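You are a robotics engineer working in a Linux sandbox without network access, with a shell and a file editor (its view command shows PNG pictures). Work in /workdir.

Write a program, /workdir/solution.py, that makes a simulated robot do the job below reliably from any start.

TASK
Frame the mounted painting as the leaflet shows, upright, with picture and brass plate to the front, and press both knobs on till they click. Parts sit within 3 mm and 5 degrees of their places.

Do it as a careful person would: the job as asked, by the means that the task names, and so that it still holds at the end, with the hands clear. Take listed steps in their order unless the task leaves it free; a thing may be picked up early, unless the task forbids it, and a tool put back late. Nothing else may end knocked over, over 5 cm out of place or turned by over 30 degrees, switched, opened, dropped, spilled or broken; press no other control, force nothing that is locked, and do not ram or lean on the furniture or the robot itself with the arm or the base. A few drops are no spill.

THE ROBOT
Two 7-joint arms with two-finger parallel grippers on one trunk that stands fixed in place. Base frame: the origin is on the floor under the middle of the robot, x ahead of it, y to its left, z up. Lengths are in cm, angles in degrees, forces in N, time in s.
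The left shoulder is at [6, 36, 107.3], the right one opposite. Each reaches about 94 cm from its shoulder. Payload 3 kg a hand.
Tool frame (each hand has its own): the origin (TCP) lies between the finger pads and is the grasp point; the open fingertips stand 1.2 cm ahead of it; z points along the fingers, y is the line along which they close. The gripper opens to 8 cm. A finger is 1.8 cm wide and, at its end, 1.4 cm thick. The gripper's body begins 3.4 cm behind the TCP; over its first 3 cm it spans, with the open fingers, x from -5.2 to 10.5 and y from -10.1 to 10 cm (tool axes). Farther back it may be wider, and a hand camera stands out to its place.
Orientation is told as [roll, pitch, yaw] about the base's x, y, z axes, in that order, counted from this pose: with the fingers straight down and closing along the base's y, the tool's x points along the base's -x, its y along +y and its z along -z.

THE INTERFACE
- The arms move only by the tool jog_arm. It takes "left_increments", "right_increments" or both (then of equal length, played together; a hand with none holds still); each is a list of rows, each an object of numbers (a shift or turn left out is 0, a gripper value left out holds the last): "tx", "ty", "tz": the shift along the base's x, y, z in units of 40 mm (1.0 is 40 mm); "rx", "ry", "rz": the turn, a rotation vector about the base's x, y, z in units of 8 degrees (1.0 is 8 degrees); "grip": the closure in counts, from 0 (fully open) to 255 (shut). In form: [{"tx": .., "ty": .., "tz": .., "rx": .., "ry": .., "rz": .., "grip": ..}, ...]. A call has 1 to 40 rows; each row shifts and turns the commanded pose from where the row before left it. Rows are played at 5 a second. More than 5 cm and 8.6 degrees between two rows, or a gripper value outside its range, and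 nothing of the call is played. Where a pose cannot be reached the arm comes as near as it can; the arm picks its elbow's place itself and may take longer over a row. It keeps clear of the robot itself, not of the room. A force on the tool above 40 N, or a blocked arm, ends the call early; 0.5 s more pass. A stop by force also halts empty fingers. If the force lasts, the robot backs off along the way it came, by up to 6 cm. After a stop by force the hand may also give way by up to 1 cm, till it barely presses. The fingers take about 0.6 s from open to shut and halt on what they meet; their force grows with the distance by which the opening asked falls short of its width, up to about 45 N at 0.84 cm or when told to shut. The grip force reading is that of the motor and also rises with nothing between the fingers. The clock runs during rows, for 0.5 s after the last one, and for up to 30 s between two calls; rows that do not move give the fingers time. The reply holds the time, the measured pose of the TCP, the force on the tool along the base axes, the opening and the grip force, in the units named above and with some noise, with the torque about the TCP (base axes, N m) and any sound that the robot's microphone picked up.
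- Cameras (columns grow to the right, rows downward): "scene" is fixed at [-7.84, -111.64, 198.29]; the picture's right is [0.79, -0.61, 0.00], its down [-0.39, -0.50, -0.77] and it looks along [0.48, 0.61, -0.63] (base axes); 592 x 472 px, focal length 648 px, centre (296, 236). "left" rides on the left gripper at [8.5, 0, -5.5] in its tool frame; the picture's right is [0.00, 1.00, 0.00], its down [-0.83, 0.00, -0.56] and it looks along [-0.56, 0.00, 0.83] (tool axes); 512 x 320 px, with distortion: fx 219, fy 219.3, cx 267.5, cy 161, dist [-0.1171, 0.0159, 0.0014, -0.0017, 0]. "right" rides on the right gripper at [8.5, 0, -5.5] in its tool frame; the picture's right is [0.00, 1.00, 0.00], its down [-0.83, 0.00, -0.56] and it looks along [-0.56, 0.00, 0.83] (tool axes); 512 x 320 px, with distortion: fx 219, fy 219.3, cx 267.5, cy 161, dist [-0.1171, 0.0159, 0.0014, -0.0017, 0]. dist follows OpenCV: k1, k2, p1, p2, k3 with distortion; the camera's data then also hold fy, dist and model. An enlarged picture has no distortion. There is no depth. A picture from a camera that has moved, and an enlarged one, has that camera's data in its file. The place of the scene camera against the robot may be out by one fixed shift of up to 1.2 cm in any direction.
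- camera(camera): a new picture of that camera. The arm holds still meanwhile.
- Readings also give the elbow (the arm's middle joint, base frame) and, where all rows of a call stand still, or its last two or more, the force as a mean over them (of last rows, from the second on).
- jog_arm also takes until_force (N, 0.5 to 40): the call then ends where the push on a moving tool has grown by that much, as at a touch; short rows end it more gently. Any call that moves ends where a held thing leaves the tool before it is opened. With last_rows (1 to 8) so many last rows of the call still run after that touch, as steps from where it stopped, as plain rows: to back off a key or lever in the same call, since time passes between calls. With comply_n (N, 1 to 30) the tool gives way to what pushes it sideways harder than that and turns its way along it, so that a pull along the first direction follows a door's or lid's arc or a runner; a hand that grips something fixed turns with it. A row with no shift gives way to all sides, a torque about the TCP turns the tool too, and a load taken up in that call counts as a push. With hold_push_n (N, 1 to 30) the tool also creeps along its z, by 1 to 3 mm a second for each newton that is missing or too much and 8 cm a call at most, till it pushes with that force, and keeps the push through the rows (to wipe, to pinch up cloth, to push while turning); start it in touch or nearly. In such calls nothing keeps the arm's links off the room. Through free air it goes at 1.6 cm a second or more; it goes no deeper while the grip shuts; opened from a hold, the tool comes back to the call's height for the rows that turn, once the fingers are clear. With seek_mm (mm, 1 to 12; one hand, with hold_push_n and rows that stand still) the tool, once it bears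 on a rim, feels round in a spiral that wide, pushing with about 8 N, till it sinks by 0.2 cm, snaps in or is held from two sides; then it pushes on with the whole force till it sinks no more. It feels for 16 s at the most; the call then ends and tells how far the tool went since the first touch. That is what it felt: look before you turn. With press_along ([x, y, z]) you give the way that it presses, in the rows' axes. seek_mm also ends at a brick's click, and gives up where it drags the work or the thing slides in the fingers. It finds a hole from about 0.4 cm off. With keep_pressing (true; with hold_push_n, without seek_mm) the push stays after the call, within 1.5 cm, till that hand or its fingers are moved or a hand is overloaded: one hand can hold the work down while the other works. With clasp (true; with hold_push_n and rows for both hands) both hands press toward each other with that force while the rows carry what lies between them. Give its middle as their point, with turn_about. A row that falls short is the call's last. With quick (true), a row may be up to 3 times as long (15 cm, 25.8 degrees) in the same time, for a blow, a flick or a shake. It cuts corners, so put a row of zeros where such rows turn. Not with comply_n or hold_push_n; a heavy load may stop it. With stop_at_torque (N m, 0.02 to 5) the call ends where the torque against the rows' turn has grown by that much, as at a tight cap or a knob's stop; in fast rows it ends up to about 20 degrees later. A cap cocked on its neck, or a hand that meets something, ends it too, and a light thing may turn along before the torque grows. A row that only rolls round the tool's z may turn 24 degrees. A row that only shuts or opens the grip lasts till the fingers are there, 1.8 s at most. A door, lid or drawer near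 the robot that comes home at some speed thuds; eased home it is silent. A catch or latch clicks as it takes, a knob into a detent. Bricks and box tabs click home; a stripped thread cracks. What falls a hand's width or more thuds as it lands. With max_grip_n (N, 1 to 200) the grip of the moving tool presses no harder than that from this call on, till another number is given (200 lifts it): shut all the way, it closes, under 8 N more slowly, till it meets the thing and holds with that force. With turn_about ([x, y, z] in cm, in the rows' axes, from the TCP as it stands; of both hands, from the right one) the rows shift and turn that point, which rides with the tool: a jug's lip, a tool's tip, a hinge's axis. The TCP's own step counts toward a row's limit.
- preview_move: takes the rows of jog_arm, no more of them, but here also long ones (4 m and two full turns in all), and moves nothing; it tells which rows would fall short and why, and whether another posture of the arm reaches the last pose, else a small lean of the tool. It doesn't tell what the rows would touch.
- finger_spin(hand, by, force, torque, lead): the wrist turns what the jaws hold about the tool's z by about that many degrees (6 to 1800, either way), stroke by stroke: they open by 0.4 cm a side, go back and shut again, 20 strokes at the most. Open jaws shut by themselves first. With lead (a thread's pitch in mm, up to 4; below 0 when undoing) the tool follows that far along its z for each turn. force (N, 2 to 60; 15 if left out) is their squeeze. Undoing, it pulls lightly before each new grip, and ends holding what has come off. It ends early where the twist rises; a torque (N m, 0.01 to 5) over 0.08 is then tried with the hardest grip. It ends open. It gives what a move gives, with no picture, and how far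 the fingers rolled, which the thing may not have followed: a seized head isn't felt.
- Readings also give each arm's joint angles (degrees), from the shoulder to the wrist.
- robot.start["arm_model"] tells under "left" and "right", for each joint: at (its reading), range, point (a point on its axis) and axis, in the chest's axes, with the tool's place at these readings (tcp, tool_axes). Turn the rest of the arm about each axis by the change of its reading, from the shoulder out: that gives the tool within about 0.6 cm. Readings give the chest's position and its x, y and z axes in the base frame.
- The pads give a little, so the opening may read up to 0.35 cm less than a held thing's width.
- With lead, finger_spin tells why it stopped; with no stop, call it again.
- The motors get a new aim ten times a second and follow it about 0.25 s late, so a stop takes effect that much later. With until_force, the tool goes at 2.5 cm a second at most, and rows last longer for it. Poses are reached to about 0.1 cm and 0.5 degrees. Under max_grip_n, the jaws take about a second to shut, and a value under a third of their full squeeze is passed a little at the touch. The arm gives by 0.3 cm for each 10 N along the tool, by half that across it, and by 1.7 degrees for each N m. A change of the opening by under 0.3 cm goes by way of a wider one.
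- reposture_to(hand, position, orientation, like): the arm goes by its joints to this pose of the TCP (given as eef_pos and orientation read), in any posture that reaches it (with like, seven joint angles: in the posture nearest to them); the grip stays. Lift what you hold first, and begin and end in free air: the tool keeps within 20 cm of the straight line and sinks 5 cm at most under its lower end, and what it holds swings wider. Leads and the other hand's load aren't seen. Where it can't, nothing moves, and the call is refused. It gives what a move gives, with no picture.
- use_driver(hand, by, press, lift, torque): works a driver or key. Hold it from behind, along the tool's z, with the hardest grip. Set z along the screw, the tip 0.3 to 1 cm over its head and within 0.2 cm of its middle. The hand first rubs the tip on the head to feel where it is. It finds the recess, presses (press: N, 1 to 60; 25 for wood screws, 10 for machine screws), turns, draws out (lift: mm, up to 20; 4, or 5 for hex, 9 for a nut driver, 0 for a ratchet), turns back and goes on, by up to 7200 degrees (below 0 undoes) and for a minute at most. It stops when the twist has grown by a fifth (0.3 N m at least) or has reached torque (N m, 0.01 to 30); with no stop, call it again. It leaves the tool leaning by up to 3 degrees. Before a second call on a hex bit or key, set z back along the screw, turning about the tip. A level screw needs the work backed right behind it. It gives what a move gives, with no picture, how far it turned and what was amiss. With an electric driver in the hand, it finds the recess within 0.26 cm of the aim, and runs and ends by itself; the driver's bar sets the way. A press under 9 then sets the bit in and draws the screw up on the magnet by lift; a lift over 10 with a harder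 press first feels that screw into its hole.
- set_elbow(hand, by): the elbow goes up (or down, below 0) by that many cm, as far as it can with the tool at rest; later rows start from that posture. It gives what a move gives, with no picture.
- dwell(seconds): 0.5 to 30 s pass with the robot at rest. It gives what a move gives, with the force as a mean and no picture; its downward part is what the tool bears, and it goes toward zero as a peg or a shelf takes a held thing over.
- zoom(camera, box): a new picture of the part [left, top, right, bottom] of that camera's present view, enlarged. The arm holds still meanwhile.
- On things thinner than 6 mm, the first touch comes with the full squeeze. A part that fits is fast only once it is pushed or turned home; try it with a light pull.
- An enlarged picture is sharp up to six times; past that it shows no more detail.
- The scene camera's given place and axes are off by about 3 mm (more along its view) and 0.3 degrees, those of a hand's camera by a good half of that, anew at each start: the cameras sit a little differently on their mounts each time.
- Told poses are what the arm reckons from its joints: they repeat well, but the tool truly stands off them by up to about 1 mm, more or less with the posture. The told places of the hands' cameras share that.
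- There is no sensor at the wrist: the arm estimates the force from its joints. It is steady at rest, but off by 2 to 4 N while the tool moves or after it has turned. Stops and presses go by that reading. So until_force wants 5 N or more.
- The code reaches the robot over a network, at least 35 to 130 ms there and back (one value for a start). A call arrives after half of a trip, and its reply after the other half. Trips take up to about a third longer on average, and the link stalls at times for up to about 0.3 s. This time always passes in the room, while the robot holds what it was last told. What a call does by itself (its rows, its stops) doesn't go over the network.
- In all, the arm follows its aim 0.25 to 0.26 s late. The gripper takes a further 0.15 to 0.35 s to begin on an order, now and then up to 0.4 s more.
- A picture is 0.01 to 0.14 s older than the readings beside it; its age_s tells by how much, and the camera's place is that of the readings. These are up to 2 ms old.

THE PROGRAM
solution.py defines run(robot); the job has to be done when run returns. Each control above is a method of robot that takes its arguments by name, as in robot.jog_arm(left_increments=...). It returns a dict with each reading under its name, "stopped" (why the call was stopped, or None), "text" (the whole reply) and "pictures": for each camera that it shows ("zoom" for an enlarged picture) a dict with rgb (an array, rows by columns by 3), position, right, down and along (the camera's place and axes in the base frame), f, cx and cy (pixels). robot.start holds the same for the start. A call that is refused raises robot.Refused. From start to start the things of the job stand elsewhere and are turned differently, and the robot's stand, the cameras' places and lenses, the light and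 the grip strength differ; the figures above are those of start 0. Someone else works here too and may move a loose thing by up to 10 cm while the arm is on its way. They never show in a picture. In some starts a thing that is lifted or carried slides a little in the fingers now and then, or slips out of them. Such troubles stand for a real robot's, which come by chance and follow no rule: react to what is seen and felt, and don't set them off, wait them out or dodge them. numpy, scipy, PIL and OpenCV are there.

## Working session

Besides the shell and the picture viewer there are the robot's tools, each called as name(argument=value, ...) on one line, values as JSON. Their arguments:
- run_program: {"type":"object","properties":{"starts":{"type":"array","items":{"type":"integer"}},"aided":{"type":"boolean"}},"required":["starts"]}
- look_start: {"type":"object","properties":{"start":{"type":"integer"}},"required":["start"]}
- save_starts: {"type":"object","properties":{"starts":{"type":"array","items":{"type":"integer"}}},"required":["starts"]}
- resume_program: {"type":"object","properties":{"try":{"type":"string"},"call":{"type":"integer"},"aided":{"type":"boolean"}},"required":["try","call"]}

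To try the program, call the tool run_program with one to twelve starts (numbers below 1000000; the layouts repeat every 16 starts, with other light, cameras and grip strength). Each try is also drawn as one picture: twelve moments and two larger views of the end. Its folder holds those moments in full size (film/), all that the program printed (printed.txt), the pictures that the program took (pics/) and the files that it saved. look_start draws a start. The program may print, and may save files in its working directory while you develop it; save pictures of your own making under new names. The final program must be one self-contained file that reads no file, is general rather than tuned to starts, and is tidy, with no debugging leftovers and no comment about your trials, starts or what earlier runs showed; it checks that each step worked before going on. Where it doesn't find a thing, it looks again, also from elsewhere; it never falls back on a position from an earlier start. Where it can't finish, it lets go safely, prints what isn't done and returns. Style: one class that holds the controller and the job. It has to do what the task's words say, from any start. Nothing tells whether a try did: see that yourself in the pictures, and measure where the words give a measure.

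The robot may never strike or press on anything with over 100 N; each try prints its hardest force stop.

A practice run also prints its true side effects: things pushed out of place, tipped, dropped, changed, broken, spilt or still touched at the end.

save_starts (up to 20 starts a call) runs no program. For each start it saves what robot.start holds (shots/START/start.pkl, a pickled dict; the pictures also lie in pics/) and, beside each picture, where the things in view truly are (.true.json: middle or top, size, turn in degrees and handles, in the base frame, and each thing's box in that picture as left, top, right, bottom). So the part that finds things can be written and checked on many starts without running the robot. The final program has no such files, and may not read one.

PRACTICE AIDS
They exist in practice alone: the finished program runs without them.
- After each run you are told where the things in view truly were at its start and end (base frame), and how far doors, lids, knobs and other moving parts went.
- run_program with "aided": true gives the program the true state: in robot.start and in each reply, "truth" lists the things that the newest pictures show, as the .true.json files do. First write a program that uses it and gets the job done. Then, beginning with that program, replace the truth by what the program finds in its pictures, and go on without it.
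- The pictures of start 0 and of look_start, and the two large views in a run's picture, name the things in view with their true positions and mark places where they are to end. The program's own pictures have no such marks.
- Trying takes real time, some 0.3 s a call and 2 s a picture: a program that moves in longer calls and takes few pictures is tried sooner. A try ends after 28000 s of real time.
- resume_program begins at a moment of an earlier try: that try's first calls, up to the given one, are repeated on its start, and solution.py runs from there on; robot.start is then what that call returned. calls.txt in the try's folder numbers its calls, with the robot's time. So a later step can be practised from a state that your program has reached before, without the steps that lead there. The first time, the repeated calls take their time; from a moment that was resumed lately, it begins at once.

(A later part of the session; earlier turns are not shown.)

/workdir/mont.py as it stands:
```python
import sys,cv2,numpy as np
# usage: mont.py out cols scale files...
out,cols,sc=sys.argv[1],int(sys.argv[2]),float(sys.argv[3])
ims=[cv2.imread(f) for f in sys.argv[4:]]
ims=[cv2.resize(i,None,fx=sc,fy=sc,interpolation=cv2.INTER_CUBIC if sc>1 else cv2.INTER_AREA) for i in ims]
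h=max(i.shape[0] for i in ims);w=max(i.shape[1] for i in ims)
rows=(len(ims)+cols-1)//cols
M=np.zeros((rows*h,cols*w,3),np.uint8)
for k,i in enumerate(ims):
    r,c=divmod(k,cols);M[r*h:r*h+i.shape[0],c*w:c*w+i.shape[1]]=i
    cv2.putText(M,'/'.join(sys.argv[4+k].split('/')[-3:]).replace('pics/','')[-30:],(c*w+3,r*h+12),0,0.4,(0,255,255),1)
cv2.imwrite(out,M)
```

View /workdir/runs/013_start8/film.png

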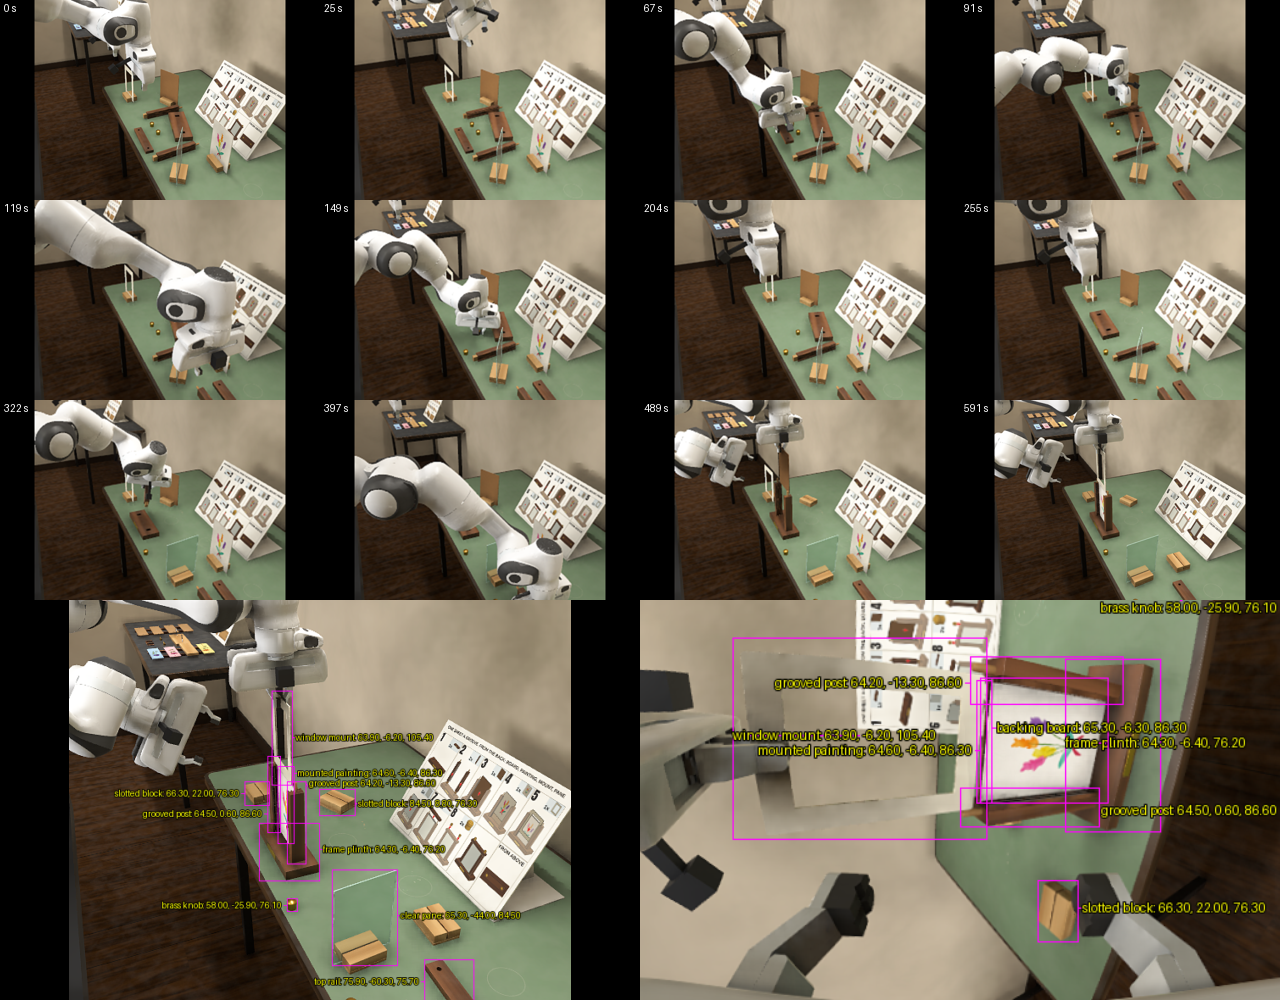

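```bash
cd /workdir; R=runs/013_start8; python3 mont.py /tmp/a.png 2 0.95 $R/m0213*.jpg $R/m0299*.jpg $R/m0336*.jpg $R/m0366*.jpg $R/m0309*.jpg $R/m0348*.jpg;  cd /workdir/runs/013_start5; sed 's/array//g; s/  */ /g' log.txt | cut -c1-230 | grep -v "match " | awk '/install post/{p=1} p' | head -90
```

```text
[117 196s] === install post
[117 196s] grip post left (0, 0) [-0.45 0. 8.5 ] 0.2
[123 207s] fit m0123_012_post [('post', 0.98, 88, ([-0.06, -0.07, 0. , 0. , 0. , 0.28]))] 
[125 210s] jog left {'until_force': 9} [57.93, 21.06, 77.09] F [0.8, -0.4, 0.5] w 4.22 []
[126 211s] hold left post at [-0.47 -0. 8.53] z [1. 0. 0.] w 2.17 tool [57.93 21.07 77.07] q [ 9. 31. 6. 128. -8. 22. -69.]
[133 222s] fit m0133_013_post [('post', 0.94, 108, ([ 0.03, 0.18, -0.21, 0.05, -0.19, 0.2 ]))] 
[134 222s] ribbing (np.float64(-1.0), np.float64(0.22919120187985265))
[138 227s] fit m0138_014_post [('post', 0.87, 87, ([ 0.03, 0.09, -0.01, 0.08, -0.21, 0.12]))] 
[140 230s] jog right {'until_force': 9} [67.28, 3.04, 99.64] F [0.8, -0.7, -1.0] w 5.7 []
[141 232s] hold right post at [ 0. -0.06 17.41] z [-0. 0. -1.] w 3.19 tool [67.3 3.01 99.67] q [ 17. 29. 9. 99. 71. 48. -23.]
[153 250s] fit m0153_015_post [('post', 0.99, 138, ([ 0.12, -0.1 , -0.14, -0.34, -0.31, -0.71]))] 
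[154 250s] fit m0154_016_post [('post', 0.99, 235, ([-0.11, 0.05, -0.03, 0.15, 0.62, -0.09])), ('plinth', 1.0, 205, ([ 0.07, -0.04, 0.01, -0.08, -0.02, 0.01]))] 
[155 252s] settled 1 miss [-0. -0. 0.03] [0.02 0.03 0.04]
[157 252s] fit m0157_017_post [('post', 1.0, 245, ([-0. , -0. , -0.01, 0.01, 0.19, 0.08])), ('plinth', 1.0, 235, ([ 0.01, -0.01, 0.01, -0.02, 0.01, -0.1 ]))] 
[161 256s] settled 4 miss [0.03 0.01 0. ] [0.05 0.2 0.21]
[162 258s] jog right {'until_force': 6} [65.16, 0.37, 95.72] F [0.3, 0.8, 1.1] w 3.19 []
[163 261s] jog right {'until_force': 22} [65.2, 0.45, 94.57] F [-3.2, -0.5, 13.4] w 3.19 []
[166 264s] fit m0166_018_plinth [('plinth', 0.99, 207, ([ 0.14, -0.04, 0. , 0. , -0. , -0.14]))] 
[166 264s] STATE 166 cpu 30
[166 264s] === install post
[166 264s] grip post right (0, 0) [-0.45 0. 8.5 ] 0.3
[174 278s] fit m0174_019_post [('post', 0.98, 91, ([-0.08, 0.07, 0. , 0. , 0. , 0.08]))] 
[176 281s] jog right {'until_force': 9} [68.72, -33.68, 76.98] F [-0.9, -0.7, -0.1] w 4.37 []
[177 282s] hold right post at [-0.38 -0. 8.42] z [ 1. 0. -0.] w 2.17 tool [ 68.68 -33.69 76.98] q [ 5. 40. -3. 108. 5. 32. 18.]
[183 292s] fit m0183_020_post [('post', 0.92, 99, ([ 0.13, -0.07, -0.03, -0.21, 0.02, 0.17]))] 
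[184 292s] ribbing (np.float64(1.0), np.float64(0.0059783251003880395))
[190 300s] fit m0190_021_post [('post', 0.88, 85, ([-0.06, 0.13, 0.1 , 0.2 , 0.16, -0.34]))] 
[192 303s] jog left {'until_force': 9} [74.35, 4.18, 112.17] F [-1.6, -0.2, -1.9] w 5.66 []
[193 305s] hold left post at [-0. 0.04 17.33] z [ 0. -0. -1.] w 3.19 tool [ 74.4 4.21 112.16] q [ -3. 38. 24. 71. 45. 73. -194.]
[204 322s] fit m0204_022_post [('post', 0.99, 186, ([ 0.26, -0.04, -0.26, -0.85, -0.66, 0.33]))] 
[205 322s] fit m0205_023_post [('post', 0.99, 284, ([-0.15, -0. , 0.11, -0.07, 0.64, 0.06])), ('plinth', 1.0, 228, ([-0.11, 0.05, -0.03, 0.01, 0. , 0.11]))] 
[207 325s] settled 2 miss [-0.01 0.02 0.03] [-0.09 -0.32 0.28]
[209 325s] fit m0209_024_post [('post', 1.0, 277, ([ 0. , -0.04, -0.06, -0.08, 0.06, -0.01])), ('plinth', 0.93, 247, ([-0.01, -0.01, -0.01, 0.02, 0.04, 0.08]))] 
[212 328s] settled 3 miss [ 0.02 -0.01 0. ] [ 0.04 0.29 -0.24]
[213 330s] jog left {'until_force': 6} [64.93, -13.37, 96.27] F [-0.3, 0.5, 0.4] w 3.19 []
[214 333s] jog left {'until_force': 22} [64.9, -13.42, 95.17] F [-1.8, 1.1, 16.5] w 3.19 []
[217 336s] fit m0217_025_plinth [('plinth', 0.98, 323, ([ 0.06, -0.03, -0. , 0. , 0. , 0.19]))] 
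[217 336s] STATE 217 cpu 34
[217 336s] === install board
[217 336s] grip board left (0, 18) [ 0. 3. 16.8] 3.3
[224 345s] fit m0224_026_board [('board', 0.94, 93, ([-0.11, 0.24, 0. , 0. , 0.08, 0.32]))] 
[226 350s] jog left {'until_force': 9} [83.51, 10.21, 92.75] F [0.6, -1.4, -0.3] w 3.27 []
[227 351s] hold left board at [-0. 3.05 16.75] z [ 0. -0. -1.] w 0.23 tool [83.54 10.22 92.66] q [ 17. 57. 4. 53. -7. 61. -66.]
[233 360s] fit m0233_027_board [('board', 0.98, 116, ([ 0.22, -0. , 0.07, -0.15, -0.28, -0.14]))] 
[234 360s] fit m0234_028_board [('board', 0.92, 191, ([-0.11, 0.02, 0.07, 0.01, 0.34, -0.14])), ('plinth', 0.99, 283, ([-0.1 , -0.01, -0.05, -0.05, 0.03, -0.22]))] 
[240 367s] settled 6 miss [-0.03 -0.03 -0.02] [0.19 0.39 0.04]
[242 367s] fit m0242_029_board [('board', 0.77, 173, ([ 0.04, -0.01, -0.13, 0.03, -0.01, 0.23])), ('plinth', 0.92, 377, ([-0.04, -0.01, -0.01, -0.04, -0.01, 0. ]))] 
[247 372s] settled 5 miss [ 0.02 -0.01 0. ] [-0.14 0.2 -0.23]
[248 374s] jog left {'until_force': 6} [66.01, -3.54, 111.62] F [-0.1, 0.8, -1.2] w 0.23 []
[249 382s] jog left {'until_force': 8} [66.01, -3.5, 98.42] F [-1.2, -0.2, 0.7] w 0.23 ['left hand out of reach, approached as far as the arm can: row 28 (row 28: the arm would meet the other arm; sh']
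[252 384s] fit m0252_030_plinth [('plinth', 0.85, 276, ([ 0.06, -0.03, 0. , 0. , 0. , 0.09]))] 
[252 384s] STATE 252 cpu 36
[252 384s] === install painting
[252 384s] grip painting right (0, 12) [ 0. 0. 16.8] 2.0
[259 395s] fit m0259_031_painting [('painting', 0.98, 88, ([-0.04, -0.02, 0. , 0.05, 0.16, -0.4 ]))] 
[261 400s] jog right {'until_force': 9} [85.94, -42.23, 92.63] F [2.5, -0.7, -0.1] w 3.23 []
[262 401s] hold right painting at [-0. -0.01 16.73] z [ 0. -0.01 -1. ] w 0.15 tool [ 85.93 -42.22 92.6 ] q [ -5. 56. 1. 55. -3. 64. -74.]
[271 416s] fit m0271_032_painting [('painting', 1.0, 113, ([ 0.06, 0.02, -0.13, -0.22, -0.06, 0.24]))] 
[272 416s] fit m0272_033_painting [('painting', 0.99, 169, ([-0.04, -0.02, -0.03, 0.1 , 0.25, 0.39])), ('plinth', 0.96, 268, ([ 0.03, 0.06, 0.01, 0.11, -0.08, -0.07]))] 
[279 424s] settled 7 miss [-0.05 0.04 0.04] [-0.26 0.01 0.23]
[281 424s] fit m0281_034_painting [('painting', 1.0, 149, ([-0.05, 0.04, -0.06, 0.15, 0.14, 0.13])), ('plinth', 0.96, 319, ([ 0.02, 0.01, 0. , -0.02, -0.03, 0.02]))] 
[289 432s] settled 8 miss [ 0.06 -0. -0.05] [ 0.1 -0.23 -0.16]
[290 434s] jog right {'until_force': 6} [65.34, -6.62, 112.18] F [0.8, -0.4, 1.3] w 0.15 ['stopped in row 7 (right hand): the force on the tool changed by as much as was asked; the commanded pose now l']
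[298 441s] settled 7 miss [ 0.05 0.03 -0.09] [0.01 0.17 0.34]
[300 441s] fit m0300_035_painting [('painting', 0.88, 165, ([-0.05, 0.03, 0.08, 0.27, 0.36, 0.33])), ('plinth', 0.95, 131, ([ 0.08, -0.05, -0.05, -0.4 , -0. , 0. ]))] 
[301 442s] TROUBLE the painting slipped out of the right hand ['install', 'install', 'hover', 'settle', 'settle', 'glide', 'check_loads']
[320 473s] jog right {} [54.89, -21.68, 124.33] F [-0.3, 1.7, 4.2] w 7.94 ['heard: thud']
[331 488s] SURVEY 14 [('leaflet', [106.0, -5.2, 88.2]), ('plinth', [65.0, -10.3, 76.5]), ('block', [86.0, 7.3, 76.3]), ('block', [87.2, -42.7, 76.3]), ('pane', [82.3, -56.4, 84.5]), ('mount', [76.5, 24.6, 84.5]), ('rail', [59.9, -
[350 523s] SURVEY 14 [('leaflet', [106.1, -5.0, 88.2]), ('plinth', [64.1, -8.5, 77.2]), ('block', [86.0, 7.3, 76.3]), ('block', [87.3, -42.7, 76.3]), ('pane', [82.4, -56.4, 84.5]), ('mount', [76.5, 24.6, 84.5]), ('rail', [59.9, -4
[371 562s] SURVEY 12 [('leaflet', [106.1, -5.0, 88.2]), ('plinth', [63.5, -9.8, 77.4]), ('block', [86.0, 7.3, 76.3]), ('block', [87.3, -42.7, 76.3]), ('mount', [76.4, 24.7, 83.3]), ('rail', [59.9, -46.1, 75.7]), ('knob', [68.0, -4
[371 562s] TROUBLE the painting is nowhere to be seen []
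[394 601s] SURVEY 14 [('leaflet', [106.0, -5.1, 88.2]), ('plinth', [-4058608217.1, -30994464889.3, -98008535.3]), ('block', [86.0, 7.3, 76.3]), ('block', [87.3, -42.7, 76.3]), ('rail', [59.9, -46.1, 75.7]), ('knob', [68.0, -42.1, 
[414 638s] SURVEY 14 [('leaflet', [106.0, -5.1, 88.2]), ('plinth', [-9.62331353135485e+73, -1.2337084028783758e+75, -3.879877430518738e+72]), ('block', [86.0, 7.3, 76.3]), ('block', [87.3, -42.7, 76.3]), ('rail', [60.0, -46.1, 75.
[435 672s] SURVEY 14 [('leaflet', [106.1, -4.8, 88.2]), ('plinth', [nan, nan, nan]), ('block', [86.0, 7.2, 76.3]), ('block', [87.3, -42.7, 76.3]), ('rail', [59.9, -46.2, 75.7]), ('knob', [68.1, -42.1, 76.1]), ('knob', [60.0, -25.9
[435 672s] TROUBLE the painting is nowhere to be seen []
```

View /tmp/a.png

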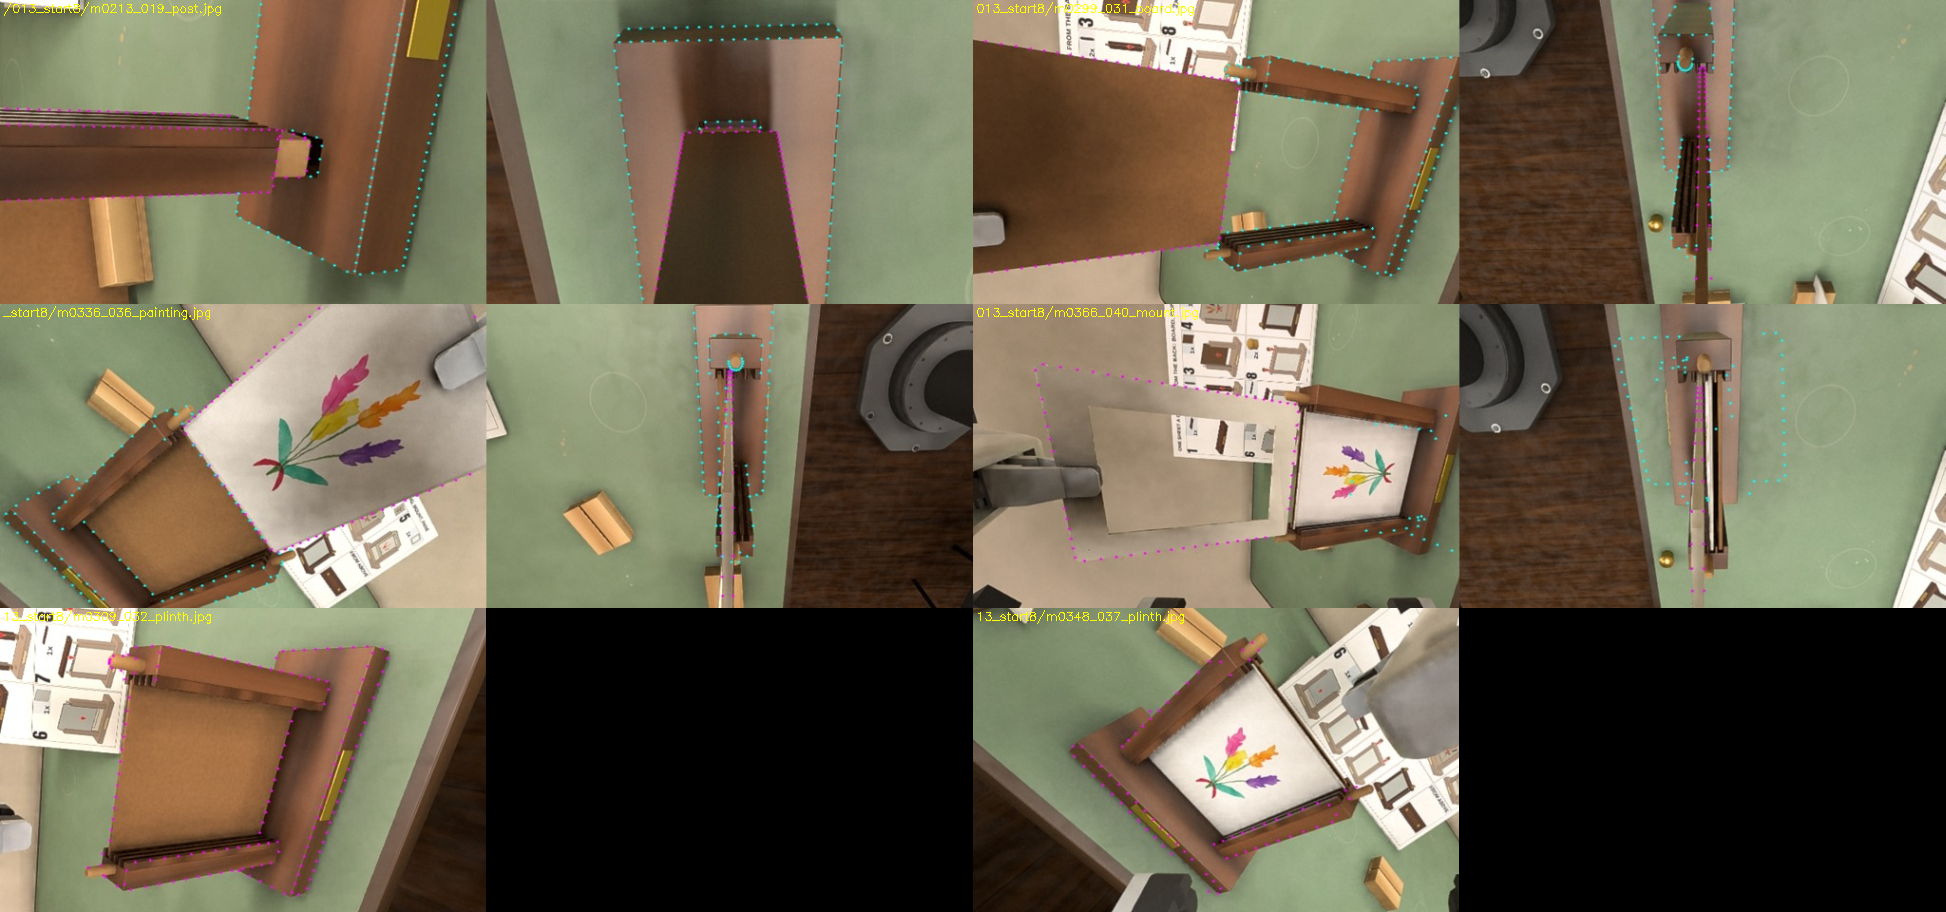

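```bash
cd /workdir/runs/013_start5; sed -n '288,304p;318,321p' calls.txt | cut -c1-330; ls film; cd /workdir; R=runs/013_start5; python3 mont.py /tmp/a.png 2 0.95 $R/m0281*.jpg $R/m0300*.jpg $R/m0224*.jpg $R/m0133*.jpg
```

```text
288 430.9 s jog_arm
289 431.8 s jog_arm
290 433.8 s jog_arm
291 434.5 s jog_arm
292 435.4 s jog_arm
293 436.4 s jog_arm
294 437.3 s jog_arm
295 438.3 s jog_arm
296 439.2 s jog_arm
297 440.2 s jog_arm
298 441.1 s jog_arm
299 441.2 s zoom
300 441.2 s zoom
301 442.4 s jog_arm
302 443.7 s reposture_to
303 445.8 s reposture_to
304 447.6 s reposture_to
318 469.3 s reposture_to
319 470.9 s reposture_to
320 472.6 s jog_arm
321 472.7 s zoom
00_0s.png
01_23s.png
02_76s.png
03_99s.png
04_126s.png
05_161s.png
06_223s.png
07_278s.png
08_344s.png
09_426s.png
10_590s.png
11_672s.png
```

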